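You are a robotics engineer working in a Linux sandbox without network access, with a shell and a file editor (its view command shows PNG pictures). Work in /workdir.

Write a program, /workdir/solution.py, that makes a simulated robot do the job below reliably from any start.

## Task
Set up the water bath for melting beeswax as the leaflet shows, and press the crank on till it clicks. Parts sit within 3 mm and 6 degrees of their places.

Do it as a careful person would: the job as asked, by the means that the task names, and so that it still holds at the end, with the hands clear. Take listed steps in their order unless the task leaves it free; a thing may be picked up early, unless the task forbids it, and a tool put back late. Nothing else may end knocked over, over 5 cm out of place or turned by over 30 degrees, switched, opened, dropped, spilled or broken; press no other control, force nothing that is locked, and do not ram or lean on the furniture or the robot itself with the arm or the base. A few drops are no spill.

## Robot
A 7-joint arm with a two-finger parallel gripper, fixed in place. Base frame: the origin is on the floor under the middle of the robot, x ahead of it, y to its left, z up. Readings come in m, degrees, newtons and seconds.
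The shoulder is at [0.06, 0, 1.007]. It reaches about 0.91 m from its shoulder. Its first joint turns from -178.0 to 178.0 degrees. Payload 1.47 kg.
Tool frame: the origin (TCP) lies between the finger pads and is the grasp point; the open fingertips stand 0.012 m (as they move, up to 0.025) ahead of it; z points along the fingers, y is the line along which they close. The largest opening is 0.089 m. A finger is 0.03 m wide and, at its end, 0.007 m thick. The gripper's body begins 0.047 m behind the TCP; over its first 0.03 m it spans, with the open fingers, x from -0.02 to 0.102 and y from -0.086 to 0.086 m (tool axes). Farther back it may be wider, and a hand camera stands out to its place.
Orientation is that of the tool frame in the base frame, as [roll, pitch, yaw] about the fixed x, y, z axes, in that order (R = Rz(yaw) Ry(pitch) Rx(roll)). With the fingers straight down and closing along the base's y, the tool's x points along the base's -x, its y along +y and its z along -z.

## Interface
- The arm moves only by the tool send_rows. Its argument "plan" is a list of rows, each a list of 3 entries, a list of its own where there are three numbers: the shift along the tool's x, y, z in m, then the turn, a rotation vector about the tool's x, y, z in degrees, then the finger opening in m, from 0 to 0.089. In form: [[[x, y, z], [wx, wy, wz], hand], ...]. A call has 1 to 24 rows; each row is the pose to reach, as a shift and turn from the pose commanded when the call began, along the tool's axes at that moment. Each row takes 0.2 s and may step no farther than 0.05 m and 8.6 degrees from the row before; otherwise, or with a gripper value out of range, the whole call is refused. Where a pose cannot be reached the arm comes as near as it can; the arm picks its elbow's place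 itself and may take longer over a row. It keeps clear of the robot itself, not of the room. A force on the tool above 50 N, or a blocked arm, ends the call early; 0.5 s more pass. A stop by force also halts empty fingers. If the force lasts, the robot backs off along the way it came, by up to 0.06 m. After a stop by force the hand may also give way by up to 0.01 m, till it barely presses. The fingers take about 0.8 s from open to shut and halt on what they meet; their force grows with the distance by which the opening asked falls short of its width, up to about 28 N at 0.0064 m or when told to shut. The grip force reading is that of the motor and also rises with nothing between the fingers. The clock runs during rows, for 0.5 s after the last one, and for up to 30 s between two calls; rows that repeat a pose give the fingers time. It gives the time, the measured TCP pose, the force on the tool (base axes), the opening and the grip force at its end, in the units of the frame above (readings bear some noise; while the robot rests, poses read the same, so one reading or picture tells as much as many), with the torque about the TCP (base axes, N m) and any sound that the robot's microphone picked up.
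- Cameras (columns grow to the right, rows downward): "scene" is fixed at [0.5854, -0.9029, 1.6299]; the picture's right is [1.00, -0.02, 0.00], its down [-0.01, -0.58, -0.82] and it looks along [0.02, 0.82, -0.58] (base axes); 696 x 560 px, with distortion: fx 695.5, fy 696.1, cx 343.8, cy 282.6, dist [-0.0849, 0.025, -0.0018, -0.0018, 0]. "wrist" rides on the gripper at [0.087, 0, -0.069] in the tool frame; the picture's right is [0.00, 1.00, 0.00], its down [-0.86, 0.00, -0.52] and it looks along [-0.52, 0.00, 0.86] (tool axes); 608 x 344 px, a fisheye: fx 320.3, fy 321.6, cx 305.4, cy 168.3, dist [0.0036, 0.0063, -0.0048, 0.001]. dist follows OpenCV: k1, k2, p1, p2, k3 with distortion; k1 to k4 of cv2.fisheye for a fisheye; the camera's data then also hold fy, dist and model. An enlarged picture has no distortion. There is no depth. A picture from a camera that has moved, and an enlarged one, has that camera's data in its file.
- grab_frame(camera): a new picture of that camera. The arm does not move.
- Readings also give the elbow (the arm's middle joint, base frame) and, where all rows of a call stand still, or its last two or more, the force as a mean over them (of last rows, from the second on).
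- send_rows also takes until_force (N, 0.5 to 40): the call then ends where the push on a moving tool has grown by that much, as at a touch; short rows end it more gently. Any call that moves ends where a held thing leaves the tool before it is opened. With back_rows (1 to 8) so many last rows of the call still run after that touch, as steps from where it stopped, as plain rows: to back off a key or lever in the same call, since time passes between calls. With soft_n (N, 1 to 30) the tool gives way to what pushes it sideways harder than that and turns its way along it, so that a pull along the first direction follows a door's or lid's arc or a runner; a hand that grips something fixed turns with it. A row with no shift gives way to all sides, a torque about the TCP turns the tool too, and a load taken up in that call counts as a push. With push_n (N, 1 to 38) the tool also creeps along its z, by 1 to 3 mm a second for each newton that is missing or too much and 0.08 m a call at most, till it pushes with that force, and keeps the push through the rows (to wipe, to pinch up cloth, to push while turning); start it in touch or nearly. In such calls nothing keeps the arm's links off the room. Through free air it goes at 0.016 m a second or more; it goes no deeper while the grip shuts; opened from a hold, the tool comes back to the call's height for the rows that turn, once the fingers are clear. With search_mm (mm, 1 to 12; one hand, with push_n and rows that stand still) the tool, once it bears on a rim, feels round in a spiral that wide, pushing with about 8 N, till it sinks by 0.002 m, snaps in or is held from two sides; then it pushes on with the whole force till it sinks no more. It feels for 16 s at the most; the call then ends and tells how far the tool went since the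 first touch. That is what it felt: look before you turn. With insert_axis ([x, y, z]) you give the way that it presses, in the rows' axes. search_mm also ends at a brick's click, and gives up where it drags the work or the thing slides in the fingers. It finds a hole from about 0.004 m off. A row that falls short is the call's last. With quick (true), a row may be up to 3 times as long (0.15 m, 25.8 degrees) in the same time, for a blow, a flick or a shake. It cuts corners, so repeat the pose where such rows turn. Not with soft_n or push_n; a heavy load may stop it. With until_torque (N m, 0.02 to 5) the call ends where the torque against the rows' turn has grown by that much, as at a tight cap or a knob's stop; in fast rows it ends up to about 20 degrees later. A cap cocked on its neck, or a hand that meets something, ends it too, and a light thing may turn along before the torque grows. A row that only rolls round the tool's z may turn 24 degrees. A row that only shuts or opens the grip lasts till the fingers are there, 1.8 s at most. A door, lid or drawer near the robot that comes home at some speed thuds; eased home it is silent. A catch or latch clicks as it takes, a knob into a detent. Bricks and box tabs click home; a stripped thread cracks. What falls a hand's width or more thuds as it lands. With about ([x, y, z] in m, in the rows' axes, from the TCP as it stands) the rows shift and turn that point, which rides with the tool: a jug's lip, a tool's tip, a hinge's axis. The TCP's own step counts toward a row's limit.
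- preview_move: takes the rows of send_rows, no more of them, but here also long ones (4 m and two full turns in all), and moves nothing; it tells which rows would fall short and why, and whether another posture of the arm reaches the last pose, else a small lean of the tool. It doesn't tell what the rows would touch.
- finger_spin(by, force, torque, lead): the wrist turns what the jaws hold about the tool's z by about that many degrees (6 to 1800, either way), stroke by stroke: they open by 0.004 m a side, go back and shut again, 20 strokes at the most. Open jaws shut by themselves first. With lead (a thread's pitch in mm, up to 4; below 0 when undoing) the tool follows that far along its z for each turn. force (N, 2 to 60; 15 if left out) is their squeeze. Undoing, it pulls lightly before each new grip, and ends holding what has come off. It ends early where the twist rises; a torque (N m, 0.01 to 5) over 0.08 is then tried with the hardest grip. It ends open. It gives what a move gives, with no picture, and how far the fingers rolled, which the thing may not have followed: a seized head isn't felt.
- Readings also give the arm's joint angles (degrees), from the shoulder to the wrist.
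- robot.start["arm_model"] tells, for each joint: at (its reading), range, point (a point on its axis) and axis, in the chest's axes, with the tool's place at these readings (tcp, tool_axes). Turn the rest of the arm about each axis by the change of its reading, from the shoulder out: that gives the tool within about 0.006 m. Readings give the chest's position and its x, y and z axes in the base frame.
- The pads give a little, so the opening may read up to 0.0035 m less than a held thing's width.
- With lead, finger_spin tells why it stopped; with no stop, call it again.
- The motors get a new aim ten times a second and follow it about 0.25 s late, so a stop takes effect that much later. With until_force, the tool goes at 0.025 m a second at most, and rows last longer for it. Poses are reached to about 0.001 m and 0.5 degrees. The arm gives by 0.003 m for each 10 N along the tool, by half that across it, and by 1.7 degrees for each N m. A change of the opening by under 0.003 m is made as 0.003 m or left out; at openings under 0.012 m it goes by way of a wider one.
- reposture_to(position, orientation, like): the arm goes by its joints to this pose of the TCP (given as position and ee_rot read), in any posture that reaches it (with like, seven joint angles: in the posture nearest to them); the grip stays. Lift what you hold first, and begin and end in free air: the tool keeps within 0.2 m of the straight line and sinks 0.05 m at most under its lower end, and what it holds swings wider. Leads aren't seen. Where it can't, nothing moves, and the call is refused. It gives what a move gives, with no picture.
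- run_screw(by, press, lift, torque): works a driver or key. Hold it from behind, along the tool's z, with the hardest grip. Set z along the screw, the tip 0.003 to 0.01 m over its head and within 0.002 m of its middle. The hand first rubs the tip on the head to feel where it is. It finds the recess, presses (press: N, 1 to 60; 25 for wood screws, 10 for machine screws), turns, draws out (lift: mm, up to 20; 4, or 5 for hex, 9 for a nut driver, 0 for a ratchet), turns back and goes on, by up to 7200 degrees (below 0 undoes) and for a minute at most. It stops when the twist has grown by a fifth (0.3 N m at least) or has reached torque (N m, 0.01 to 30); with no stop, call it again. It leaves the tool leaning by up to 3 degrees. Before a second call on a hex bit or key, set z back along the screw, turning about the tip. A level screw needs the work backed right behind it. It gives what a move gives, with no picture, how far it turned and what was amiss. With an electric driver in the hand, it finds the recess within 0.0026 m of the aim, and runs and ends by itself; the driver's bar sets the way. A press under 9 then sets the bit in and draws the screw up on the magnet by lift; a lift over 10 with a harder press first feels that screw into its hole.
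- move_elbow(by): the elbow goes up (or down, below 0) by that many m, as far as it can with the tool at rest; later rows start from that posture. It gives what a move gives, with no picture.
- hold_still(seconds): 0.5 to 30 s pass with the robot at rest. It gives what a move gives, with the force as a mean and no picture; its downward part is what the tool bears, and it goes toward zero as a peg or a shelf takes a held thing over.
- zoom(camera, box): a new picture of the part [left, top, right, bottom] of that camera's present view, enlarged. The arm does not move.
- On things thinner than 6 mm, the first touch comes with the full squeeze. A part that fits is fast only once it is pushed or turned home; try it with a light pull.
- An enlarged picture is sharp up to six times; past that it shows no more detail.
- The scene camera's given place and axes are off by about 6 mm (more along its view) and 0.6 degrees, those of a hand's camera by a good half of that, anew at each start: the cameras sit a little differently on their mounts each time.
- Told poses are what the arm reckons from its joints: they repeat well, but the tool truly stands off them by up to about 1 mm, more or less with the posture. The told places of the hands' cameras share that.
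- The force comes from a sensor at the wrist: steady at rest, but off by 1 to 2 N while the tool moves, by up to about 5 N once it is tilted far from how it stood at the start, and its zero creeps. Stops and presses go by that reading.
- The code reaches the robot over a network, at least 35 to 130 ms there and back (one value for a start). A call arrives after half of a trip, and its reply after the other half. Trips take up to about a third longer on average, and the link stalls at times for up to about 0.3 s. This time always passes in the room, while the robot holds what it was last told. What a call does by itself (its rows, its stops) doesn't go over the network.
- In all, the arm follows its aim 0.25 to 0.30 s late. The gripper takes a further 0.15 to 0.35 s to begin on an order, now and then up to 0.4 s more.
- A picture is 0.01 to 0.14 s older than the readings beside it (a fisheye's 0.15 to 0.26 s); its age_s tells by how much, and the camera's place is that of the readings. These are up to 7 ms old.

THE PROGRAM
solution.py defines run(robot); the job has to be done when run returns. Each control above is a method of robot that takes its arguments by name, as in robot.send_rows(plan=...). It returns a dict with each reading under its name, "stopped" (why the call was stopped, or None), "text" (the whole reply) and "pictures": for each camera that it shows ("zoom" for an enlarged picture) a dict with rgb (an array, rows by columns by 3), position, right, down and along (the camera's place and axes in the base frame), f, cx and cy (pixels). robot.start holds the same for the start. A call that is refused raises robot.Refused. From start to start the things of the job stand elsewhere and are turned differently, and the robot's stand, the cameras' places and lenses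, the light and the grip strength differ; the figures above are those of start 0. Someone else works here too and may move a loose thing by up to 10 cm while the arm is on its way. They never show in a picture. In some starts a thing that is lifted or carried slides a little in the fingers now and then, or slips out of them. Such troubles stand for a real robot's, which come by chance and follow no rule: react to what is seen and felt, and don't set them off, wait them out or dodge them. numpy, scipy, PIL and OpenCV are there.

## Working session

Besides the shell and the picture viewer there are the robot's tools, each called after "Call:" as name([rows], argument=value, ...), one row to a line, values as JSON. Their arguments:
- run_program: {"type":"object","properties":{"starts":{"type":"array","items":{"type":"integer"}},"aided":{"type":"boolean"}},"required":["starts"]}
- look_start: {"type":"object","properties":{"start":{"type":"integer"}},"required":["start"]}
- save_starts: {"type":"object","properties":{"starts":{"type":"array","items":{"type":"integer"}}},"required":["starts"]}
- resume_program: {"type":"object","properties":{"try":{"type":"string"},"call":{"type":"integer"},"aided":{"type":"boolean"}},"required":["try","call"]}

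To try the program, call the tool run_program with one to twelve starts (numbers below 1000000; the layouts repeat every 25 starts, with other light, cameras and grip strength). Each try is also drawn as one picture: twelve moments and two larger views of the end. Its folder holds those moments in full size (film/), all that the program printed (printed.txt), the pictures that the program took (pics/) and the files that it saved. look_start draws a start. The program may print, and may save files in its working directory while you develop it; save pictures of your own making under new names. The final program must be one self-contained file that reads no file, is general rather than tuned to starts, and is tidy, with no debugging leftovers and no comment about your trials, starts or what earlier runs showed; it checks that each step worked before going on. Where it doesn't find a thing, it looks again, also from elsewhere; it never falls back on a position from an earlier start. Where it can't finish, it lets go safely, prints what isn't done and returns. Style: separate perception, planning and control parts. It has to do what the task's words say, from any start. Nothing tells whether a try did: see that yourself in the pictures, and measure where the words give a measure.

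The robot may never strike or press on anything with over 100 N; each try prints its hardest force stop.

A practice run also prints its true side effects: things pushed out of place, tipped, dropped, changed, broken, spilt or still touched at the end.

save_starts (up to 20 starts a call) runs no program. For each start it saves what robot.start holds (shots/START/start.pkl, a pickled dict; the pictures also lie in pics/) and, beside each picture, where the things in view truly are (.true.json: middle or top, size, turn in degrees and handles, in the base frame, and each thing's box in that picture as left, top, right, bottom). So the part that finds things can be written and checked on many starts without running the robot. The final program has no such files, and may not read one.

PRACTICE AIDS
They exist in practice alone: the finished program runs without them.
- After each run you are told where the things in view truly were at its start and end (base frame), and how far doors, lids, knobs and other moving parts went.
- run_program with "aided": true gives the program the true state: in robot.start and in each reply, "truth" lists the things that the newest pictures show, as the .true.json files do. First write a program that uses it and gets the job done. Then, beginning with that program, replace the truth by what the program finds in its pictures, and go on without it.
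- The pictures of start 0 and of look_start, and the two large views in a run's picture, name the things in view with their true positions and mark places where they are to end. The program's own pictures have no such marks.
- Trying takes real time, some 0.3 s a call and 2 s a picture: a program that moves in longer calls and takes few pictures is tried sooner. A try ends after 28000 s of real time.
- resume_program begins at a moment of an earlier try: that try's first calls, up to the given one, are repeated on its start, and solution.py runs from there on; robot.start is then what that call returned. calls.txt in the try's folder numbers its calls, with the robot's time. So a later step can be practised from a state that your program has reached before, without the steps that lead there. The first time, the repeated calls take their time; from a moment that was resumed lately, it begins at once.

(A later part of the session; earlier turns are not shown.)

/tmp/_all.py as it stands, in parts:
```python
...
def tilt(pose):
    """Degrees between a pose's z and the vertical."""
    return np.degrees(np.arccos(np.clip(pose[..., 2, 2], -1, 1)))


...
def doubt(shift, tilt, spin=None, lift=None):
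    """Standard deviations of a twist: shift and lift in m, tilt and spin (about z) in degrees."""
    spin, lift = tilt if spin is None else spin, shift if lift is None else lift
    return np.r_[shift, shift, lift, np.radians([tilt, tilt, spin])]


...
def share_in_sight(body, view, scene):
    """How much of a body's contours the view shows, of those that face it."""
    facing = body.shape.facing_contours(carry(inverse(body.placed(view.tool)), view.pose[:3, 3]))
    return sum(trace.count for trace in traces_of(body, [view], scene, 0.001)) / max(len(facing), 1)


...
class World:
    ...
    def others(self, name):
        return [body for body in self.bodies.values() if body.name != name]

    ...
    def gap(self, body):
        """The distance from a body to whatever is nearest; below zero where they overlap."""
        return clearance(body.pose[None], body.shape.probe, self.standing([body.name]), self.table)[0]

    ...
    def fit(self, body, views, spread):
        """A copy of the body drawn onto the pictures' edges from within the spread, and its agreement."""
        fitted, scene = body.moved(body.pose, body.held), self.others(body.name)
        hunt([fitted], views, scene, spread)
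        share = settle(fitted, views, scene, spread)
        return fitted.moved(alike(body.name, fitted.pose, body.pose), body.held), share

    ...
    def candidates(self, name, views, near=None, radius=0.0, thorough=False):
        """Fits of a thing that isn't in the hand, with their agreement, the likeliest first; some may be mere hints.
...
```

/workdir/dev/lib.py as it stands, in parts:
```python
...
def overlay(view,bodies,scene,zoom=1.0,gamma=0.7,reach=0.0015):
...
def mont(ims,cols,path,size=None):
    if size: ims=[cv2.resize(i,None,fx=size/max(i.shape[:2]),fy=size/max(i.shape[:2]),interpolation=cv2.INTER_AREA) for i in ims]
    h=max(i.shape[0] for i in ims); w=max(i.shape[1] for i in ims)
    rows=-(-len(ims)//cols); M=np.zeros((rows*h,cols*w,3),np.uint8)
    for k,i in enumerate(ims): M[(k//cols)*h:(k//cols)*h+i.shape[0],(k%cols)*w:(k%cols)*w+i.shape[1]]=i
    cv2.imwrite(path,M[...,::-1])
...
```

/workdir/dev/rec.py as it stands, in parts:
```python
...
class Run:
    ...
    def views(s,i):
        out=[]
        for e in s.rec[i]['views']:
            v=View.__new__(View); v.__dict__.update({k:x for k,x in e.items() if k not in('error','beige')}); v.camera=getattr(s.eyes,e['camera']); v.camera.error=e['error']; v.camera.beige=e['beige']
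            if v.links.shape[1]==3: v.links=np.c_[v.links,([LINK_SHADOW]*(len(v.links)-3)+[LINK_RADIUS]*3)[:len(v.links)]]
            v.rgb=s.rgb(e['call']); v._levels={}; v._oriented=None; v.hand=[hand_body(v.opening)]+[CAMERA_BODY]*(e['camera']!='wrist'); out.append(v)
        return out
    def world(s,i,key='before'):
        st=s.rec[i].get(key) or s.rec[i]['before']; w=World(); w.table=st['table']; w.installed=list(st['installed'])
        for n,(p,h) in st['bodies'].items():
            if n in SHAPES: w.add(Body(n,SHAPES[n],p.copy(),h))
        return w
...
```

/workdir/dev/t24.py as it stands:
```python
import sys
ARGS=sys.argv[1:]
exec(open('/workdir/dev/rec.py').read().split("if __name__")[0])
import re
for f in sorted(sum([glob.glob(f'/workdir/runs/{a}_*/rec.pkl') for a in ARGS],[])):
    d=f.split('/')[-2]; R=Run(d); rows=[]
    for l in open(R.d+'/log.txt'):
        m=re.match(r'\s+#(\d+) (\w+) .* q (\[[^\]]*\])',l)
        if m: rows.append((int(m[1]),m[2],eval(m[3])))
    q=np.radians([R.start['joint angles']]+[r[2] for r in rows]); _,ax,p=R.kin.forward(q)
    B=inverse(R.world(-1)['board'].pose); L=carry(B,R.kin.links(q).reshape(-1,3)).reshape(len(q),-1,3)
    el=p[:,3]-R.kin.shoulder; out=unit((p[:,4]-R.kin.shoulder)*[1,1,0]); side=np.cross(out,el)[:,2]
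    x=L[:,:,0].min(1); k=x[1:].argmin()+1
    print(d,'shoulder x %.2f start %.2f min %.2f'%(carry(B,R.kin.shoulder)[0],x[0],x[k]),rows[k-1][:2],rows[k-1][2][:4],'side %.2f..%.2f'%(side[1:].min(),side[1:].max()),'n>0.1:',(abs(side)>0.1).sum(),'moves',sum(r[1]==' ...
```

Call:
run_program(starts=[149,139,129,142,125,126,127,128,130,132,133,134])

```text
start 149: the program ran to its end; ended at 1010 s after 687 calls; force stops 0; side effects: none; picture: runs/026_start149/film.png
truly, at the start (base frame, m): warmer stand middle [0.58, -0.391, 0.778], turned 16.0 degrees; unlit tea light middle [0.401, -0.316, 0.758], turned -124.0 degrees; oblong water pan middle [0.584, -0.183, 0.778], turned 151.0 degrees; red pan cover middle [0.576, -0.603, 0.766], turned 0.0 degrees; melting beaker middle [0.435, -0.12, 0.793], turned -103.0 degrees; stirring paddle middle [0.406, -0.255, 0.806], turned -90.0 degrees; beaker lid middle [0.364, -0.409, 0.758], turned -67.0 degrees; dial thermometer middle [0.358, -0.741, 0.773], turned -29.0 degrees; stirring crank middle [0.387, -0.568, 0.76], turned 11.0 degrees; beige prep board middle [0.511, -0.41, 0.745], turned -90.0 degrees
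truly, at the end (base frame, m): warmer stand middle [0.58, -0.391, 0.778], turned 16.0 degrees; oblong water pan middle [0.58, -0.391, 0.824], turned -164.0 degrees; red pan cover middle [0.579, -0.392, 0.861], turned -164.0 degrees; melting beaker middle [0.58, -0.392, 0.847], turned -112.0 degrees; stirring paddle middle [0.579, -0.391, 0.865], turned 16.0 degrees; beaker lid middle [0.579, -0.392, 0.891], turned -48.0 degrees; dial thermometer middle [0.526, -0.407, 0.856], turned 15.0 degrees; stirring crank middle [0.561, -0.396, 0.924], turned -164.0 degrees; beige prep board middle [0.511, -0.41, 0.745], turned -90.0 degrees; water bath leaflet middle [0.801, -0.41, 0.873], turned -90.0 degrees; thermometer holder middle [0.406, -0.67, 0.778], turned -90.0 degrees

start 139: the program ran to its end; ended at 560 s after 384 calls; force stops 0; side effects: none; picture: runs/026_start139/film.png
truly, at the start (base frame, m): warmer stand middle [0.584, -0.412, 0.778], turned 0.0 degrees; unlit tea light middle [0.406, -0.34, 0.758], turned -90.0 degrees; oblong water pan middle [0.526, -0.244, 0.778], turned 91.0 degrees; red pan cover middle [0.518, -0.681, 0.766], turned 100.0 degrees; melting beaker middle [0.402, -0.13, 0.793], turned -136.0 degrees; stirring paddle middle [0.393, -0.233, 0.806], turned -12.0 degrees; beaker lid middle [0.368, -0.462, 0.758], turned 158.0 degrees; dial thermometer middle [0.383, -0.738, 0.758], turned -27.0 degrees; stirring crank middle [0.524, -0.538, 0.76], turned -82.0 degrees
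truly, at the end (base frame, m): warmer stand middle [0.584, -0.412, 0.778], turned 0.0 degrees; oblong water pan middle [0.585, -0.412, 0.824], turned -180.0 degrees; red pan cover middle [0.584, -0.412, 0.861], turned -180.0 degrees; melting beaker middle [0.584, -0.411, 0.847], turned -158.0 degrees; stirring paddle middle [0.583, -0.411, 0.865], turned 92.0 degrees; beaker lid middle [0.583, -0.412, 0.891], turned 167.0 degrees; dial thermometer middle [0.527, -0.412, 0.856], turned 123.0 degrees; stirring crank middle [0.565, -0.411, 0.924], turned -180.0 degrees; beige prep board middle [0.511, -0.41, 0.745], turned -90.0 degrees; water bath leaflet middle [0.801, -0.41, 0.873], turned -90.0 degrees; thermometer holder middle [0.406, -0.67, 0.778], turned -90.0 degrees

start 129: the program ran to its end; ended at 545 s after 345 calls; force stops 0; side effects: none; picture: runs/026_start129/film.png
truly, at the start (base frame, m): warmer stand middle [0.539, -0.437, 0.778], turned -107.0 degrees; unlit tea light middle [0.406, -0.34, 0.758], turned -90.0 degrees; oblong water pan middle [0.593, -0.187, 0.778], turned 66.0 degrees; red pan cover middle [0.556, -0.61, 0.766], turned 0.0 degrees; melting beaker middle [0.459, -0.109, 0.793], turned -19.0 degrees; stirring paddle middle [0.441, -0.263, 0.806], turned -86.0 degrees; beaker lid middle [0.342, -0.241, 0.755], turned 171.0 degrees; dial thermometer middle [0.542, -0.696, 0.768], turned -4.0 degrees; stirring crank middle [0.363, -0.517, 0.76], turned -80.0 degrees
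truly, at the end (base frame, m): warmer stand middle [0.539, -0.437, 0.778], turned -107.0 degrees; oblong water pan middle [0.54, -0.437, 0.824], turned 73.0 degrees; red pan cover middle [0.539, -0.437, 0.861], turned 73.0 degrees; melting beaker middle [0.539, -0.436, 0.847], turned -63.0 degrees; stirring paddle middle [0.539, -0.437, 0.865], turned -18.0 degrees; beaker lid middle [0.539, -0.437, 0.891], turned -86.0 degrees; dial thermometer middle [0.557, -0.383, 0.856], turned -44.0 degrees; stirring crank middle [0.545, -0.42, 0.924], turned 72.0 degrees; beige prep board middle [0.511, -0.41, 0.745], turned -90.0 degrees; thermometer holder middle [0.406, -0.67, 0.778], turned -90.0 degrees; water bath leaflet middle [0.801, -0.41, 0.873], turned -90.0 degrees

start 142: the program ran to its end; ended at 490 s after 353 calls; force stops 0; side effects: none; picture: runs/026_start142/film.png
truly, at the start (base frame, m): warmer stand middle [0.718, 0.163, 0.778], turned 93.0 degrees; unlit tea light middle [0.528, 0.117, 0.758], turned -45.0 degrees; oblong water pan middle [0.542, 0.315, 0.778], turned 45.0 degrees; red pan cover middle [0.861, 0.015, 0.766], turned -171.0 degrees; melting beaker middle [0.42, 0.33, 0.793], turned 48.0 degrees; stirring paddle middle [0.418, 0.237, 0.806], turned 134.0 degrees; beaker lid middle [0.558, 0.002, 0.757], turned 32.0 degrees; dial thermometer middle [0.731, -0.093, 0.768], turned -46.0 degrees; stirring crank middle [0.511, 0.044, 0.754], turned 46.0 degrees
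truly, at the end (base frame, m): warmer stand middle [0.718, 0.163, 0.778], turned 94.0 degrees; oblong water pan middle [0.718, 0.163, 0.824], turned 93.0 degrees; red pan cover middle [0.718, 0.162, 0.861], turned -87.0 degrees; melting beaker middle [0.719, 0.163, 0.847], turned 10.0 degrees; stirring paddle middle [0.718, 0.163, 0.865], turned -175.0 degrees; beaker lid middle [0.718, 0.162, 0.891], turned -100.0 degrees; dial thermometer middle [0.722, 0.106, 0.856], turned -158.0 degrees; stirring crank middle [0.719, 0.145, 0.924], turned -86.0 degrees; beige prep board middle [0.651, 0.142, 0.745], turned -45.0 degrees; thermometer holder middle [0.761, -0.116, 0.778], turned -45.0 degrees; water bath leaflet middle [0.856, 0.347, 0.873], turned -45.0 degrees

start 125: the program ran to its end; ended at 515 s after 360 calls; force stops 0; side effects: none; picture: runs/026_start125/film.png
truly, at the start (base frame, m): warmer stand middle [0.688, 0.211, 0.778], turned -91.0 degrees; unlit tea light middle [0.492, 0.153, 0.758], turned -45.0 degrees; oblong water pan middle [0.503, 0.402, 0.778], turned -102.0 degrees; red pan cover middle [0.832, 0.084, 0.766], turned 40.0 degrees; melting beaker middle [0.342, 0.3, 0.793], turned -174.0 degrees; stirring paddle middle [0.432, 0.213, 0.806], turned -45.0 degrees; beaker lid middle [0.535, 0.04, 0.758], turned 40.0 degrees; dial thermometer middle [0.683, -0.05, 0.768], turned 116.0 degrees; stirring crank middle [0.593, 0.003, 0.76], turned 52.0 degrees; beige prep board middle [0.616, 0.177, 0.745], turned -45.0 degrees; thermometer holder middle [0.725, -0.081, 0.778], turned -45.0 degrees
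truly, at the end (base frame, m): warmer stand middle [0.688, 0.211, 0.778], turned -91.0 degrees; oblong water pan middle [0.689, 0.212, 0.824], turned -91.0 degrees; red pan cover middle [0.688, 0.212, 0.861], turned 89.0 degrees; melting beaker middle [0.688, 0.211, 0.847], turned -179.0 degrees; stirring paddle middle [0.688, 0.211, 0.865], turned 179.0 degrees; beaker lid middle [0.689, 0.211, 0.891], turned 48.0 degrees; dial thermometer middle [0.688, 0.269, 0.856], turned 54.0 degrees; stirring crank middle [0.688, 0.229, 0.924], turned 89.0 degrees; beige prep board middle [0.616, 0.177, 0.745], turned -45.0 degrees; thermometer holder middle [0.726, -0.081, 0.778], turned -45.0 degrees; water bath leaflet middle [0.821, 0.382, 0.873], turned -45.0 degrees

start 126: the program ran to its end; ended at 517 s after 346 calls; force stops 0; side effects: none; picture: runs/026_start126/film.png
truly, at the start (base frame, m): warmer stand middle [0.722, 0.213, 0.778], turned -45.0 degrees; unlit tea light middle [0.563, 0.153, 0.758], turned -45.0 degrees; oblong water pan middle [0.566, 0.335, 0.778], turned 59.0 degrees; red pan cover middle [0.872, 0.042, 0.766], turned 23.0 degrees; melting beaker middle [0.386, 0.33, 0.793], turned 159.0 degrees; stirring paddle middle [0.485, 0.221, 0.806], turned -63.0 degrees; beaker lid middle [0.623, 0.093, 0.758], turned -45.0 degrees; dial thermometer middle [0.857, -0.128, 0.756], turned -79.0 degrees; stirring crank middle [0.644, -0.012, 0.754], turned 84.0 degrees; beige prep board middle [0.687, 0.177, 0.745], turned -45.0 degrees
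truly, at the end (base frame, m): warmer stand middle [0.722, 0.213, 0.778], turned -45.0 degrees; oblong water pan middle [0.723, 0.213, 0.824], turned 135.0 degrees; red pan cover middle [0.723, 0.213, 0.861], turned -45.0 degrees; melting beaker middle [0.722, 0.213, 0.847], turned 116.0 degrees; stirring paddle middle [0.722, 0.214, 0.865], turned -136.0 degrees; beaker lid middle [0.722, 0.214, 0.891], turned -40.0 degrees; dial thermometer middle [0.763, 0.174, 0.856], turned 21.0 degrees; stirring crank middle [0.735, 0.201, 0.924], turned -44.0 degrees; beige prep board middle [0.687, 0.177, 0.745], turned -45.0 degrees; thermometer holder middle [0.796, -0.081, 0.778], turned -45.0 degrees; water bath leaflet middle [0.892, 0.382, 0.873], turned -45.0 degrees

start 127: the program ran to its end; ended at 519 s after 352 calls; force stops 0; side effects: none; picture: runs/026_start127/film.png
truly, at the start (base frame, m): warmer stand middle [0.668, -0.353, 0.778], turned -7.0 degrees; unlit tea light middle [0.506, -0.34, 0.758], turned -90.0 degrees; oblong water pan middle [0.685, -0.182, 0.778], turned -38.0 degrees; red pan cover middle [0.629, -0.605, 0.766], turned -87.0 degrees; melting beaker middle [0.508, -0.124, 0.793], turned -86.0 degrees; stirring paddle middle [0.523, -0.244, 0.806], turned -5.0 degrees; beaker lid middle [0.5, -0.544, 0.758], turned -150.0 degrees; dial thermometer middle [0.484, -0.716, 0.768], turned -44.0 degrees; stirring crank middle [0.435, -0.402, 0.755], turned 80.0 degrees
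truly, at the end (base frame, m): warmer stand middle [0.668, -0.353, 0.778], turned -7.0 degrees; unlit tea light middle [0.668, -0.353, 0.765], turned 4.0 degrees; oblong water pan middle [0.668, -0.353, 0.824], turned -7.0 degrees; red pan cover middle [0.668, -0.353, 0.861], turned 173.0 degrees; melting beaker middle [0.667, -0.354, 0.847], turned -100.0 degrees; stirring paddle middle [0.668, -0.354, 0.865], turned 83.0 degrees; beaker lid middle [0.668, -0.353, 0.891], turned -125.0 degrees; dial thermometer middle [0.612, -0.346, 0.856], turned 34.0 degrees; stirring crank middle [0.65, -0.351, 0.924], turned 173.0 degrees; beige prep board middle [0.611, -0.41, 0.745], turned -90.0 degrees; water bath leaflet middle [0.901, -0.41, 0.873], turned -90.0 degrees; thermometer holder middle [0.506, -0.67, 0.778], turned -90.0 degrees

start 128: the program ran to its end; ended at 586 s after 399 calls; force stops 0; side effects: none; picture: runs/026_start128/film.png
truly, at the start (base frame, m): warmer stand middle [0.663, 0.062, 0.778], turned -139.0 degrees; unlit tea light middle [0.482, 0.128, 0.758], turned -27.0 degrees; oblong water pan middle [0.553, 0.266, 0.778], turned 40.0 degrees; red pan cover middle [0.848, -0.011, 0.766], turned -43.0 degrees; melting beaker middle [0.327, 0.282, 0.793], turned -38.0 degrees; stirring paddle middle [0.43, 0.174, 0.806], turned -56.0 degrees; beaker lid middle [0.523, -0.037, 0.756], turned -37.0 degrees; dial thermometer middle [0.681, -0.157, 0.768], turned -124.0 degrees; stirring crank middle [0.588, -0.092, 0.754], turned 94.0 degrees
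truly, at the end (base frame, m): warmer stand middle [0.663, 0.062, 0.778], turned -139.0 degrees; oblong water pan middle [0.663, 0.061, 0.824], turned 41.0 degrees; red pan cover middle [0.662, 0.061, 0.861], turned -139.0 degrees; melting beaker middle [0.662, 0.061, 0.847], turned -73.0 degrees; stirring paddle middle [0.664, 0.062, 0.865], turned -48.0 degrees; beaker lid middle [0.663, 0.062, 0.891], turned -55.0 degrees; dial thermometer middle [0.62, 0.024, 0.856], turned 133.0 degrees; stirring crank middle [0.65, 0.05, 0.924], turned -139.0 degrees; beige prep board middle [0.616, 0.107, 0.745], turned -45.0 degrees; thermometer holder middle [0.726, -0.151, 0.778], turned -45.0 degrees

start 130: the program ran to its end; ended at 482 s after 355 calls; force stops 0; side effects: none; picture: runs/026_start130/film.png
truly, at the start (base frame, m): warmer stand middle [0.502, -0.321, 0.778], turned -163.0 degrees; unlit tea light middle [0.356, -0.24, 0.758], turned -90.0 degrees; oblong water pan middle [0.558, -0.137, 0.778], turned 105.0 degrees; red pan cover middle [0.557, -0.5, 0.766], turned -85.0 degrees; melting beaker middle [0.322, -0.014, 0.793], turned -146.0 degrees; stirring paddle middle [0.395, -0.161, 0.806], turned -26.0 degrees; beaker lid middle [0.329, -0.34, 0.758], turned -169.0 degrees; dial thermometer middle [0.478, -0.598, 0.761], turned 144.0 degrees; stirring crank middle [0.337, -0.445, 0.76], turned 102.0 degrees; thermometer holder middle [0.356, -0.57, 0.778], turned -90.0 degrees
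truly, at the end (base frame, m): warmer stand middle [0.502, -0.321, 0.778], turned -163.0 degrees; oblong water pan middle [0.502, -0.321, 0.824], turned -163.0 degrees; red pan cover middle [0.502, -0.321, 0.861], turned -164.0 degrees; melting beaker middle [0.502, -0.321, 0.847], turned -174.0 degrees; stirring paddle middle [0.502, -0.322, 0.865], turned 17.0 degrees; beaker lid middle [0.502, -0.321, 0.891], turned -179.0 degrees; dial thermometer middle [0.447, -0.337, 0.856], turned -128.0 degrees; stirring crank middle [0.485, -0.327, 0.924], turned -164.0 degrees; beige prep board middle [0.461, -0.31, 0.745], turned -90.0 degrees; thermometer holder middle [0.356, -0.57, 0.778], turned -90.0 degrees; water bath leaflet middle [0.751, -0.31, 0.873], turned -90.0 degrees

start 132: the program ran to its end; ended at 501 s after 344 calls; force stops 0; side effects: none; picture: runs/026_start132/film.png
truly, at the start (base frame, m): warmer stand middle [0.543, -0.334, 0.778], turned 88.0 degrees; unlit tea light middle [0.36, -0.217, 0.758], turned 138.0 degrees; oblong water pan middle [0.528, -0.071, 0.778], turned -3.0 degrees; red pan cover middle [0.499, -0.585, 0.766], turned -179.0 degrees; melting beaker middle [0.346, 0.018, 0.793], turned 89.0 degrees; stirring paddle middle [0.36, -0.1, 0.806], turned 97.0 degrees; beaker lid middle [0.316, -0.307, 0.758], turned 11.0 degrees; dial thermometer middle [0.34, -0.579, 0.772], turned 175.0 degrees; stirring crank middle [0.421, -0.384, 0.76], turned -50.0 degrees; beige prep board middle [0.461, -0.31, 0.745], turned -90.0 degrees; water bath leaflet middle [0.751, -0.31, 0.873], turned -90.0 degrees
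truly, at the end (base frame, m): warmer stand middle [0.543, -0.334, 0.778], turned 88.0 degrees; oblong water pan middle [0.543, -0.334, 0.824], turned -92.0 degrees; red pan cover middle [0.543, -0.333, 0.861], turned 87.0 degrees; melting beaker middle [0.543, -0.334, 0.847], turned 39.0 degrees; stirring paddle middle [0.543, -0.334, 0.865], turned 177.0 degrees; beaker lid middle [0.543, -0.334, 0.891], turned 22.0 degrees; dial thermometer middle [0.546, -0.277, 0.856], turned -11.0 degrees; stirring crank middle [0.544, -0.316, 0.924], turned 87.0 degrees; beige prep board middle [0.461, -0.31, 0.745], turned -90.0 degrees; water bath leaflet middle [0.751, -0.31, 0.873], turned -90.0 degrees; thermometer holder middle [0.356, -0.57, 0.778], turned -90.0 degrees

start 133: the program ran to its end; ended at 514 s after 337 calls; force stops 0; side effects: none; picture: runs/026_start133/film.png
truly, at the start (base frame, m): warmer stand middle [0.643, -0.376, 0.778], turned -113.0 degrees; unlit tea light middle [0.493, -0.281, 0.758], turned 1.0 degrees; oblong water pan middle [0.637, -0.2, 0.778], turned -4.0 degrees; red pan cover middle [0.634, -0.606, 0.766], turned -30.0 degrees; melting beaker middle [0.436, -0.125, 0.793], turned -72.0 degrees; stirring paddle middle [0.462, -0.221, 0.806], turned 77.0 degrees; beaker lid middle [0.392, -0.311, 0.755], turned -136.0 degrees; dial thermometer middle [0.489, -0.576, 0.768], turned -143.0 degrees; stirring crank middle [0.388, -0.47, 0.754], turned 92.0 degrees
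truly, at the end (base frame, m): warmer stand middle [0.643, -0.376, 0.778], turned -113.0 degrees; oblong water pan middle [0.643, -0.375, 0.824], turned -113.0 degrees; red pan cover middle [0.643, -0.375, 0.861], turned -113.0 degrees; melting beaker middle [0.644, -0.374, 0.847], turned -77.0 degrees; stirring paddle middle [0.644, -0.375, 0.865], turned -23.0 degrees; beaker lid middle [0.643, -0.375, 0.891], turned 77.0 degrees; dial thermometer middle [0.62, -0.427, 0.856], turned 157.0 degrees; stirring crank middle [0.637, -0.392, 0.924], turned -113.0 degrees; beige prep board middle [0.561, -0.41, 0.745], turned -90.0 degrees; water bath leaflet middle [0.851, -0.41, 0.873], turned -90.0 degrees; thermometer holder middle [0.456, -0.67, 0.778], turned -90.0 degrees

start 134: the program ran to its end; ended at 462 s after 334 calls; force stops 0; side effects: none; picture: runs/026_start134/film.png
truly, at the start (base frame, m): warmer stand middle [0.679, 0.257, 0.778], turned -46.0 degrees; unlit tea light middle [0.519, 0.2, 0.758], turned -46.0 degrees; oblong water pan middle [0.514, 0.403, 0.778], turned -99.0 degrees; red pan cover middle [0.834, 0.136, 0.766], turned 126.0 degrees; melting beaker middle [0.398, 0.327, 0.793], turned -46.0 degrees; stirring paddle middle [0.46, 0.262, 0.806], turned -46.0 degrees; beaker lid middle [0.561, 0.106, 0.758], turned 107.0 degrees; dial thermometer middle [0.683, -0.017, 0.768], turned -2.0 degrees; stirring crank middle [0.684, 0.087, 0.76], turned 35.0 degrees; beige prep board middle [0.643, 0.223, 0.745], turned -46.0 degrees
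truly, at the end (base frame, m): warmer stand middle [0.679, 0.257, 0.778], turned -46.0 degrees; oblong water pan middle [0.68, 0.257, 0.824], turned -46.0 degrees; red pan cover middle [0.68, 0.256, 0.861], turned 134.0 degrees; melting beaker middle [0.68, 0.256, 0.847], turned -50.0 degrees; stirring paddle middle [0.679, 0.257, 0.865], turned 43.0 degrees; beaker lid middle [0.679, 0.257, 0.891], turned 71.0 degrees; dial thermometer middle [0.641, 0.297, 0.856], turned 33.0 degrees; stirring crank middle [0.667, 0.27, 0.924], turned 134.0 degrees; beige prep board middle [0.643, 0.223, 0.745], turned -46.0 degrees; thermometer holder middle [0.747, -0.038, 0.778], turned -46.0 degrees; water bath leaflet middle [0.856, 0.418, 0.873], turned -45.0 degrees
```

```bash
cd /workdir; cp -r src dev/src_026; dev/sm 026; grep -l "blocked\|leant" runs/026*/log.txt; cat runs/026*/printed.txt; python3 dev/t24.py 026; grep -h "find" runs/026*/log.txt | cut -c1-140; grep -c "snap" runs/026*/log.txt | tr '\n' ' '; grep -h "heard" runs/026*/log.txt | sed 's/.*heard/heard/' | cut -c1-60 | sort | uniq -c
```

```text
## 026_start125 real 1447 cpu 124 calls 360
!! Trouble the arm stopped on its way (stopped in row 5: the held thing left the tool; the commanded pose is n
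[14] seems moved thermometer
## 026_start126 real 1461 cpu 134 calls 346
!! Trouble the fingers didn't get hold of the pan
[20] track pan False d[0.0, 0.0, 0.0] r[0.0, 0.0, 0.0] agree [0.05]  0.3s
[21] track pan False d[0.0, 0.0, 0.0] r[0.0, 0.0, 0.0] agree [0.05, 0.09]  0.7s
## 026_start127 real 1680 cpu 249 calls 352
[73] plan thermometer direct=False lean 31/8 w4 cost 4.9 grip [-18.9, 0.0, 29.0] 117.5s
## 026_start128 real 1793 cpu 244 calls 399
!! Trouble the arm stopped on its way (stopped in row 5: the held thing left the tool; the commanded pose is n
[65] plan crank direct=False lean 12/9 w58 cost 8.2 grip [18.3, 19.1, 18.5] 94.2s
## 026_start129 real 1606 cpu 193 calls 345
[71] plan thermometer direct=False lean 37/22 w4 cost 5.3 grip [-20.4, 0.0, 23.1] 70.8s
## 026_start130 real 1270 cpu 115 calls 355
[19] track pan False d[0.0, 0.0, 0.0] r[0.0, 0.0, 0.0] agree [0.12]  0.2s
[20] track pan False d[0.0, 0.0, 0.0] r[0.0, 0.0, 0.0] agree [0.12, 0.08]  0.7s
!! Trouble the pan isn't where it was
[21] track pan False d[0.0, 0.0, 0.0] r[0.0, 0.0, 0.0] agree [0.12]  0.2s
[22] track pan False d[0.0, 0.0, 0.0] r[0.0, 0.0, 0.0] agree [0.12, 0.08]  0.7s
## 026_start132 real 1426 cpu 122 calls 344
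## 026_start133 real 1419 cpu 124 calls 337
[19] track pan False d[0.0, 0.0, 0.0] r[0.0, 0.0, 0.0] agree [0.18]  0.3s
[20] track pan False d[0.0, 0.0, 0.0] r[0.0, 0.0, 0.0] agree [0.18, 0.1]  0.8s
!! Trouble the pan isn't where it was
[21] track pan False d[0.0, 0.0, 0.0] r[0.0, 0.0, 0.0] agree [0.19]  0.3s
[22] track pan False d[0.0, 0.0, 0.0] r[0.0, 0.0, 0.0] agree [0.19, 0.1]  0.8s
## 026_start134 real 1364 cpu 116 calls 334
[18] seems moved thermometer
## 026_start139 real 1620 cpu 269 calls 384
!! Trouble the fingers didn't get hold of the lid
[56] track lid False d[0.0, 0.0, 0.0] r[0.0, 0.0, 0.0] agree [0.04]  0.1s
[57] track lid False d[0.0, 0.0, 0.0] r[0.0, 0.0, 0.0] agree [0.04, 0.13]  0.2s
[78] plan thermometer direct=False lean 33/30 w35 cost 6.2 grip [-20.0, 0.0, 61.0] 136.8s
## 026_start142 real 1417 cpu 115 calls 353
[19] track pan False d[0.0, 0.0, 0.0] r[0.0, 0.0, 0.0] agree [0.07]  0.2s
[20] track pan False d[0.0, 0.0, 0.0] r[0.0, 0.0, 0.0] agree [0.07, 0.05]  0.8s
!! Trouble the pan isn't where it was
[21] track pan False d[0.0, 0.0, 0.0] r[0.0, 0.0, 0.0] agree [0.06]  0.2s
[22] track pan False d[0.0, 0.0, 0.0] r[0.0, 0.0, 0.0] agree [0.06, 0.06]  0.8s
## 026_start149 real 2267 cpu 336 calls 687
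!! Trouble the fingers didn't get hold of the tealight
[14] track tealight False d[0.0, 0.0, 0.0] r[0.0, 0.0, 0.0] agree [0.07]  0.1s
[15] track tealight False d[0.0, 0.0, 0.0] r[0.0, 0.0, 0.0] agree [0.07, 0.07]  0.2s
!! Trouble there is no way to grip the tealight
!! Trouble there is no way to grip the tealight
!! Trouble there is no way to grip the tealight
!! Trouble there is no way to grip the tealight
!! Trouble there is no way to grip the tealight
!! Trouble there is no way to grip the tealight
!! Trouble there is no way to grip the tealight
!! Trouble there is no way to grip the tealight
!! Trouble there is no way to grip the tealight
026_start125 shoulder x -0.27 start -0.24 min -0.41 (31, 'send') [37, -10, 24, 124] side -0.05..0.09 n>0.1: 1 moves 8
026_start126 shoulder x -0.32 start -0.32 min -0.40 (263, 'send') [73, 53, -51, 79] side -0.06..0.09 n>0.1: 0 moves 8
026_start127 shoulder x -0.41 start -0.59 min -0.44 (307, 'send') [1, 49, 1, 73] side -0.07..0.04 n>0.1: 1 moves 15
026_start128 shoulder x -0.32 start -0.38 min -0.44 (30, 'send') [-4, -37, 28, 147] side -0.10..0.15 n>0.1: 3 moves 16
026_start129 shoulder x -0.41 start -0.46 min -0.46 (27, 'send') [-37, -19, 30, 131] side -0.08..0.05 n>0.1: 1 moves 7
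026_start130 shoulder x -0.31 start -0.30 min -0.58 (31, 'send') [-69, -71, 59, 136] side -0.03..0.26 n>0.1: 8 moves 11
026_start132 shoulder x -0.31 start -0.31 min -0.44 (24, 'send') [-70, -36, 27, 144] side -0.15..0.10 n>0.1: 1 moves 15
026_start133 shoulder x -0.41 start -0.46 min -0.43 (27, 'send') [-23, -9, 21, 123] side -0.06..0.04 n>0.1: 1 moves 10
026_start134 shoulder x -0.24 start -0.23 min -0.39 (32, 'repo') [52, 3, 8, 109] side -0.06..0.05 n>0.1: 0 moves 7
026_start139 shoulder x -0.41 start -0.45 min -0.46 (27, 'send') [-38, -19, 32, 131] side -0.11..0.05 n>0.1: 3 moves 13
026_start142 shoulder x -0.32 start -0.29 min -0.39 (31, 'send') [31, -10, 21, 125] side -0.06..0.06 n>0.1: 1 moves 11
026_start149 shoulder x -0.41 start -0.41 min -0.50 (71, 'send') [-47, -27, 36, 150] side -0.17..0.09 n>0.1: 1 moves 17
[13] find(seek) tealight 4 ([505.0, 158.3, 756.7], 2.5) 6.2s
[15] find(seek) thermometer 4 ([681.5, -47.1, 767.7], 90.4) 1.7s
[22] find(seek) pan 4 ([541.5, 400.5, 777.1], 0.5) 15.9s
[47] find(seek) paddle 4 ([388.5, 178.5, 766.7], 89.6) 3.1s
[23] find(seek) pan 4 ([513.1, -85.6, 777.4], 0.3) 2.6s
[2] find tealight 10 None 2.0s
[3] find lid 10 None 2.3s
[23] find(seek) pan 4 ([581.5, -132.6, 777.4], 0.6) 2.3s
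[19] find(seek) thermometer 4 ([686.4, -17.1, 766.7], 90.3) 5.8s
[58] find(seek) lid 4 ([403.6, -550.2, 757.6], 0.2) 0.6s
[23] find(seek) pan 4 ([549.5, 245.0, 777.6], 0.4) 2.2s
[9] find thermometer 10 None 9.0s
[10] find thermometer 4 ([356.8, -741.9, 773.5], 1.7, 0.71) 3.2s
[11] find(seek) thermometer 21 ([356.8, -741.9, 773.5], 1.7) 61.5s
[16] find(seek) tealight 4 None 3.7s
[17] find(seek) tealight 9 ([679.1, -366.9, 760.8], 132.5) 13.9s
[19] find tealight 4 ([648.9, -388.9, 820.7], 133.8, 0.54) 1.0s
[20] find(seek) tealight 4 ([648.9, -388.9, 820.7], 133.8) 3.3s
[22] find tealight 4 ([644.7, -383.2, 823.4], 133.7, 0.54) 1.0s
[23] find(seek) tealight 4 ([644.7, -383.2, 823.4], 133.7) 3.4s
[25] find tealight 4 ([650.1, -390.2, 819.8], 133.6, 0.53) 1.0s
[26] find(seek) tealight 4 ([650.1, -390.2, 819.8], 133.6) 3.2s
[28] find tealight 4 ([647.2, -364.4, 821.0], 133.9, 0.53) 0.9s
[29] find(seek) tealight 4 ([647.2, -364.4, 821.0], 133.9) 3.0s
[31] find tealight 4 ([652.6, -387.9, 816.7], 133.6, 0.53) 1.1s
[32] find(seek) tealight 4 ([652.6, -387.9, 816.7], 133.6) 3.8s
[34] find tealight 4 ([650.7, -365.1, 817.8], 133.8, 0.51) 1.1s
[35] find(seek) tealight 4 ([650.7, -365.1, 817.8], 133.8) 3.6s
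[37] find tealight 4 ([651.5, -386.8, 817.5], 133.7, 0.54) 1.1s
[38] find(seek) tealight 4 ([651.5, -386.8, 817.5], 133.7) 3.9s
[40] find tealight 4 ([642.8, -350.1, 821.4], 134.0, 0.55) 1.2s
[41] find(seek) tealight 4 ([642.8, -350.1, 821.4], 134.0) 4.2s
[43] find(seek) tealight 4 ([481.8, -313.5, 757.7], 1.5) 0.5s
[116] find(seek) thermometer 4 ([352.9, -747.3, 755.2], 62.6) 1.1s
runs/026_start125/log.txt:1 runs/026_start126/log.txt:1 runs/026_start127/log.txt:1 runs/026_start128/log.txt:1 runs/026_start129/log.txt:1 runs/026_start130/log.txt:1 runs/026_start132/log.txt:1 runs/026_start133/log.txt:1 runs/026_start134/log.txt:1 runs/026_start139/log.txt:1 runs/026_start142/log.txt:1 runs/026_start149/log.txt:1      12 heard: snap
```

View /workdir/runs/026_start149/film.png

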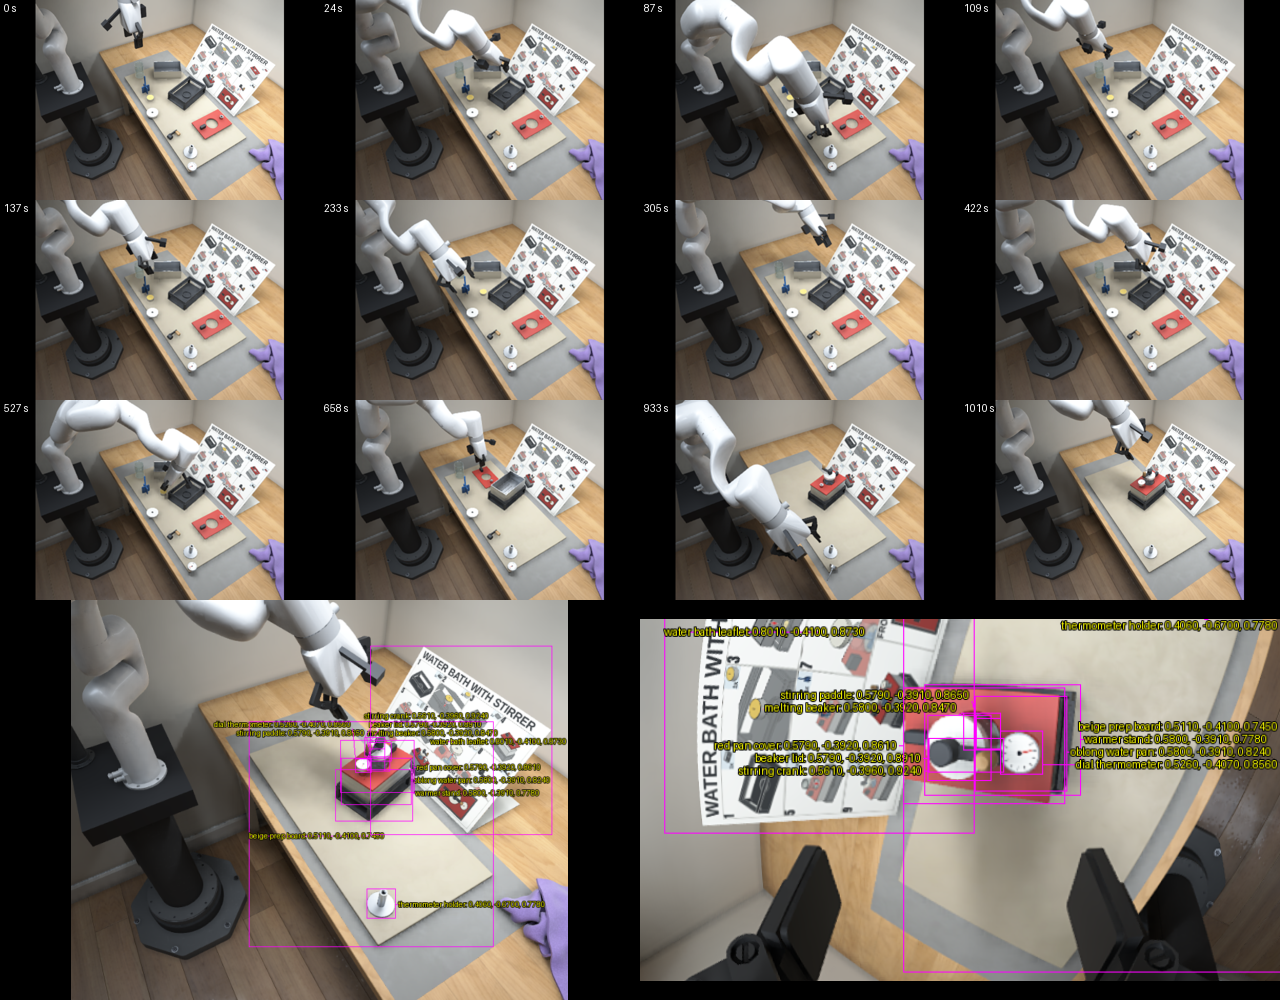

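```bash
cd /workdir && grep -E "^\s+#" runs/026_start130/log.txt | cut -c1-170 | sed -n 1,34p; python3 - <<'P'
exec(open('/workdir/dev/rec.py').read().split("if __name__")[0])
R=Run('026_start149'); ims=[]
for i in (16,):
    w=R.world(i); vs=R.views(i); true=R.world(44)['tealight']
    c=w.candidates('tealight',vs,*R.rec[i]['args'][0],thorough=True); print(i,[(np.round(b.centre*1000).tolist(),round(tilt(b.pose)),round(s,2)) for b,s in c[:5]])
    print('true',true.centre,w.fit(true,vs,doubt(0.002,1))[1],[share_in_sight(true,v,w.others('tealight')) for v in vs], w.gap(true))
    ims+=[overlay(v,[true],list(w.bodies.values())) for v in vs]
for i in (17,19):
    w=R.world(i); vs=R.views(i)
    c=w.candidates('tealight',vs,*R.rec[i]['args'][0][:2],thorough=True); print(i,[(np.round(b.centre*1000).tolist(),round(tilt(b.pose)),round(s,2),round(w.gap(b),4)) for b,s in c[:5]])
    print('true',w.fit(true,vs,doubt(0.002,1))[1],np.round([share_in_sight(true,v,w.others('tealight')) for v in vs],2))
    b=c[0][0]; print(np.round([share_in_sight(b,v,w.others('tealight')) for v in vs],2))
    sel=sorted(vs,key=lambda v:-share_in_sight(b,v,w.others('tealight')))[:4]
    ims+=[overlay(v,[b],list(w.bodies.values())) for v in sel]
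mont(ims,4,'/workdir/pics/a.png',400)
P
```

```text
  #2 repo t6 n0  [396.8, -251.1, 1099.5] F [0.1, 0.0, 0.1] w 88.7 q [-35, -11, 0, 107, 0, 84, 0] 
  #3 send t8 n7  [386.3, -334.8, 1050.8] F [0.2, -0.1, 0.5] w 88.7 q [-42, -13, -2, 122, -4, 56, 25] 
  #4 send t10 n7  [376.1, -419.1, 1001.9] F [0.4, 0.1, 0.5] w 88.7 q [-50, -5, 3, 126, -30, 38, 72] 
  #5 send t11 n2  [371.6, -452.4, 982.2] F [0.3, 0.0, 0.5] w 88.7 q [-51, 1, 4, 121, -45, 41, 95] 
  #11 send t16 n13  [430.9, -546.3, 984.8] F [0.1, -0.2, 0.3] w 88.7 q [-80, 23, 21, 95, 26, 42, -46] 
  #15 send t20 n8  [430.5, -386.0, 987.5] F [0.1, 0.0, 0.6] w 88.7 q [-81, 0, 27, 120, 35, 45, -83] 
  #16 move t21 n0 {'by': 0.3} [430.1, -387.0, 987.6] F [0.0, 0.0, 0.2] w 88.7 q [-81, 0, 27, 120, 34, 45, -83] out of reach, approached as far as the arm can: row 1
  #17 repo t22 n0  [430.2, -386.8, 987.6] F [0.1, -0.1, 0.1] w 88.7 q [-81, 0, 27, 120, 34, 45, -83] 
  #18 send t24 n6  [430.2, -287.8, 989.6] F [0.0, -0.1, 0.0] w 88.7 q [-74, -14, 26, 133, 43, 47, -107] 
  #19 move t25 n0 {'by': 0.3} [430.5, -288.1, 989.8] F [0.1, -0.3, 0.1] w 88.7 q [-74, -14, 26, 133, 43, 48, -107] out of reach, approached as far as the arm can: row 1
  #20 repo t27 n0  [430.5, -287.8, 989.6] F [0.3, -0.3, 0.0] w 88.7 q [-44, -13, -1, 135, 36, 43, -102] 
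  #25 send t32 n14  [330.6, -325.2, 1006.5] F [0.3, 0.0, 0.0] w 88.7 q [-64, -17, 9, 131, 12, 57, -9] 
  #28 send t35 n5  [344.7, -226.3, 1004.3] F [0.2, 0.0, 0.0] w 88.7 q [-62, -36, 22, 145, 14, 54, 13] 
  #29 send t37 n5  [358.4, -127.1, 1001.9] F [0.2, 0.0, 0.3] w 88.7 q [-72, -61, 45, 148, 30, 66, 27] 
  #30 move t38 n0 {'by': 0.3} [358.4, -127.6, 1002.0] F [0.2, 0.0, 0.3] w 88.7 q [-72, -61, 45, 148, 30, 66, 27] out of reach, approached as far as the arm can: row 1
  #31 send t40 n6  [375.6, -8.3, 999.4] F [0.2, 0.2, 0.3] w 88.7 q [-69, -71, 59, 136, 31, 84, 56] 
  #32 move t41 n0 {'by': 0.3} [375.8, -8.6, 999.7] F [0.1, 0.1, 0.1] w 88.7 q [-66, -66, 58, 137, 27, 81, 60] out of reach, approached as far as the arm can: row 1
  #36 move t43 n0 {'by': 0.3} [375.8, -8.7, 999.7] F [0.1, 0.3, 0.2] w 88.7 q [-66, -66, 58, 137, 27, 81, 60] out of reach, approached as far as the arm can: row 1
  #37 send t46 n12  [423.5, -86.7, 987.8] F [0.2, -0.3, 0.1] w 88.7 q [-70, -64, 47, 156, 68, 59, -36] 
  #38 move t47 n0 {'by': 0.3} [423.6, -86.4, 987.9] F [0.2, -0.3, 0.2] w 88.7 q [-70, -64, 47, 156, 68, 59, -36] out of reach, approached as far as the arm can: row 1
  #39 send t48 n2  [433.7, -102.3, 985.3] F [0.0, -0.2, 0.0] w 88.7 q [-75, -52, 43, 153, 70, 61, -57] 
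  #40 move t50 n0 {'by': 0.3} [433.4, -102.3, 984.8] F [0.0, -0.4, -0.1] w 88.7 q [-38, -37, 16, 156, 47, 37, -42] out of reach, approached as far as the arm can: row 1
  #47 send t85 n6  [397.9, -164.0, 934.3] F [-0.1, -0.2, -0.1] w 49.9 q [-54, -30, 25, 153, 30, 40, -20] 
  #48 move t86 n0 {'by': 0.3} [398.0, -164.3, 934.6] F [-0.1, -0.1, -0.1] w 49.9 q [-42, -28, 14, 154, 21, 37, -13] out of reach, approached as far as the arm can: row 1
  #49 send t88 n7  [356.1, -238.5, 833.2] F [0.3, -0.1, -0.1] w 49.9 q [-57, -4, 18, 146, 2, 37, 10] 
  #53 send t91 n2  [356.2, -239.6, 817.8] F [-0.2, 0.0, -0.3] w 49.9 q [-57, -1, 18, 146, 0, 34, 11] 
  #54 send t93 n7 {'until_force': 3.5} [356.2, -239.5, 795.2] F [-0.2, 0.0, -0.1] w 49.9 q [-57, 2, 18, 147, -1, 30, 13] 
  #55 send t95 n7 {'until_force': 3.5} [356.3, -239.6, 782.5] F [-0.2, 0.0, -0.1] w 49.9 q [-57, 4, 17, 147, -2, 28, 14] 
  #56 send t97 n2  [356.3, -239.4, 783.1] F [-0.1, 0.0, -0.1] w 37.1 q [-57, 4, 17, 147, -3, 28, 14] 
  #57 send t98 n5  [356.0, -239.5, 807.6] F [0.0, -0.2, -0.3] w 37.1 q [-56, 0, 17, 146, 0, 33, 12] 
  #61 send t102 n5  [388.7, -257.2, 869.6] F [-0.1, 0.5, -0.6] w 37.1 q [-55, -1, 17, 136, 0, 45, 10] 
  #62 send t104 n8  [502.8, -320.5, 818.8] F [-0.2, -0.1, -0.3] w 37.1 q [-52, 26, 18, 109, -11, 46, 15] 
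  #66 send t108 n1 {'until_force': 3.5} [501.9, -320.5, 808.8] F [-0.2, 0.0, -0.1] w 37.1 q [-52, 27, 18, 109, -11, 45, 15] 
  #67 send t109 n5 {'until_force': 3.5} [502.4, -320.6, 798.1] F [0.0, 0.0, -0.4] w 37.1 q [-52, 28, 17, 109, -12, 44, 15] 
16 []
true [ 0.4818 -0.3135  0.7589] 0.525318058753908 [1.0, 1.0, 1.0, 1.0] 2.9712140645413165e-08
17 [([679.0, -367.0, 761.0], 133, np.float64(0.65), np.float64(0.0005)), ([481.0, -315.0, 759.0], 3, np.float64(0.53), np.float64(-0.0004)), ([481.0, -315.0, 759.0], 3, np.float64(0.53), np.float64(-0.0004))]
true 0.5919391304213809 [0.   0.   0.83 1.   1.   0.93 1.   1.   0.45]
[0.   0.   0.22 0.   0.   0.09 0.52 0.52 0.24]
19 [([649.0, -389.0, 821.0], 134, np.float64(0.48), np.float64(0.0011)), ([642.0, -350.0, 817.0], 137, np.float64(0.37), np.float64(-0.0023)), ([664.0, -350.0, 801.0], 135, np.float64(0.34), np.float64(-0.0024))]
true 0.0 [0. 0. 0. 0.]
[1.   0.85 1.   0.85]
```

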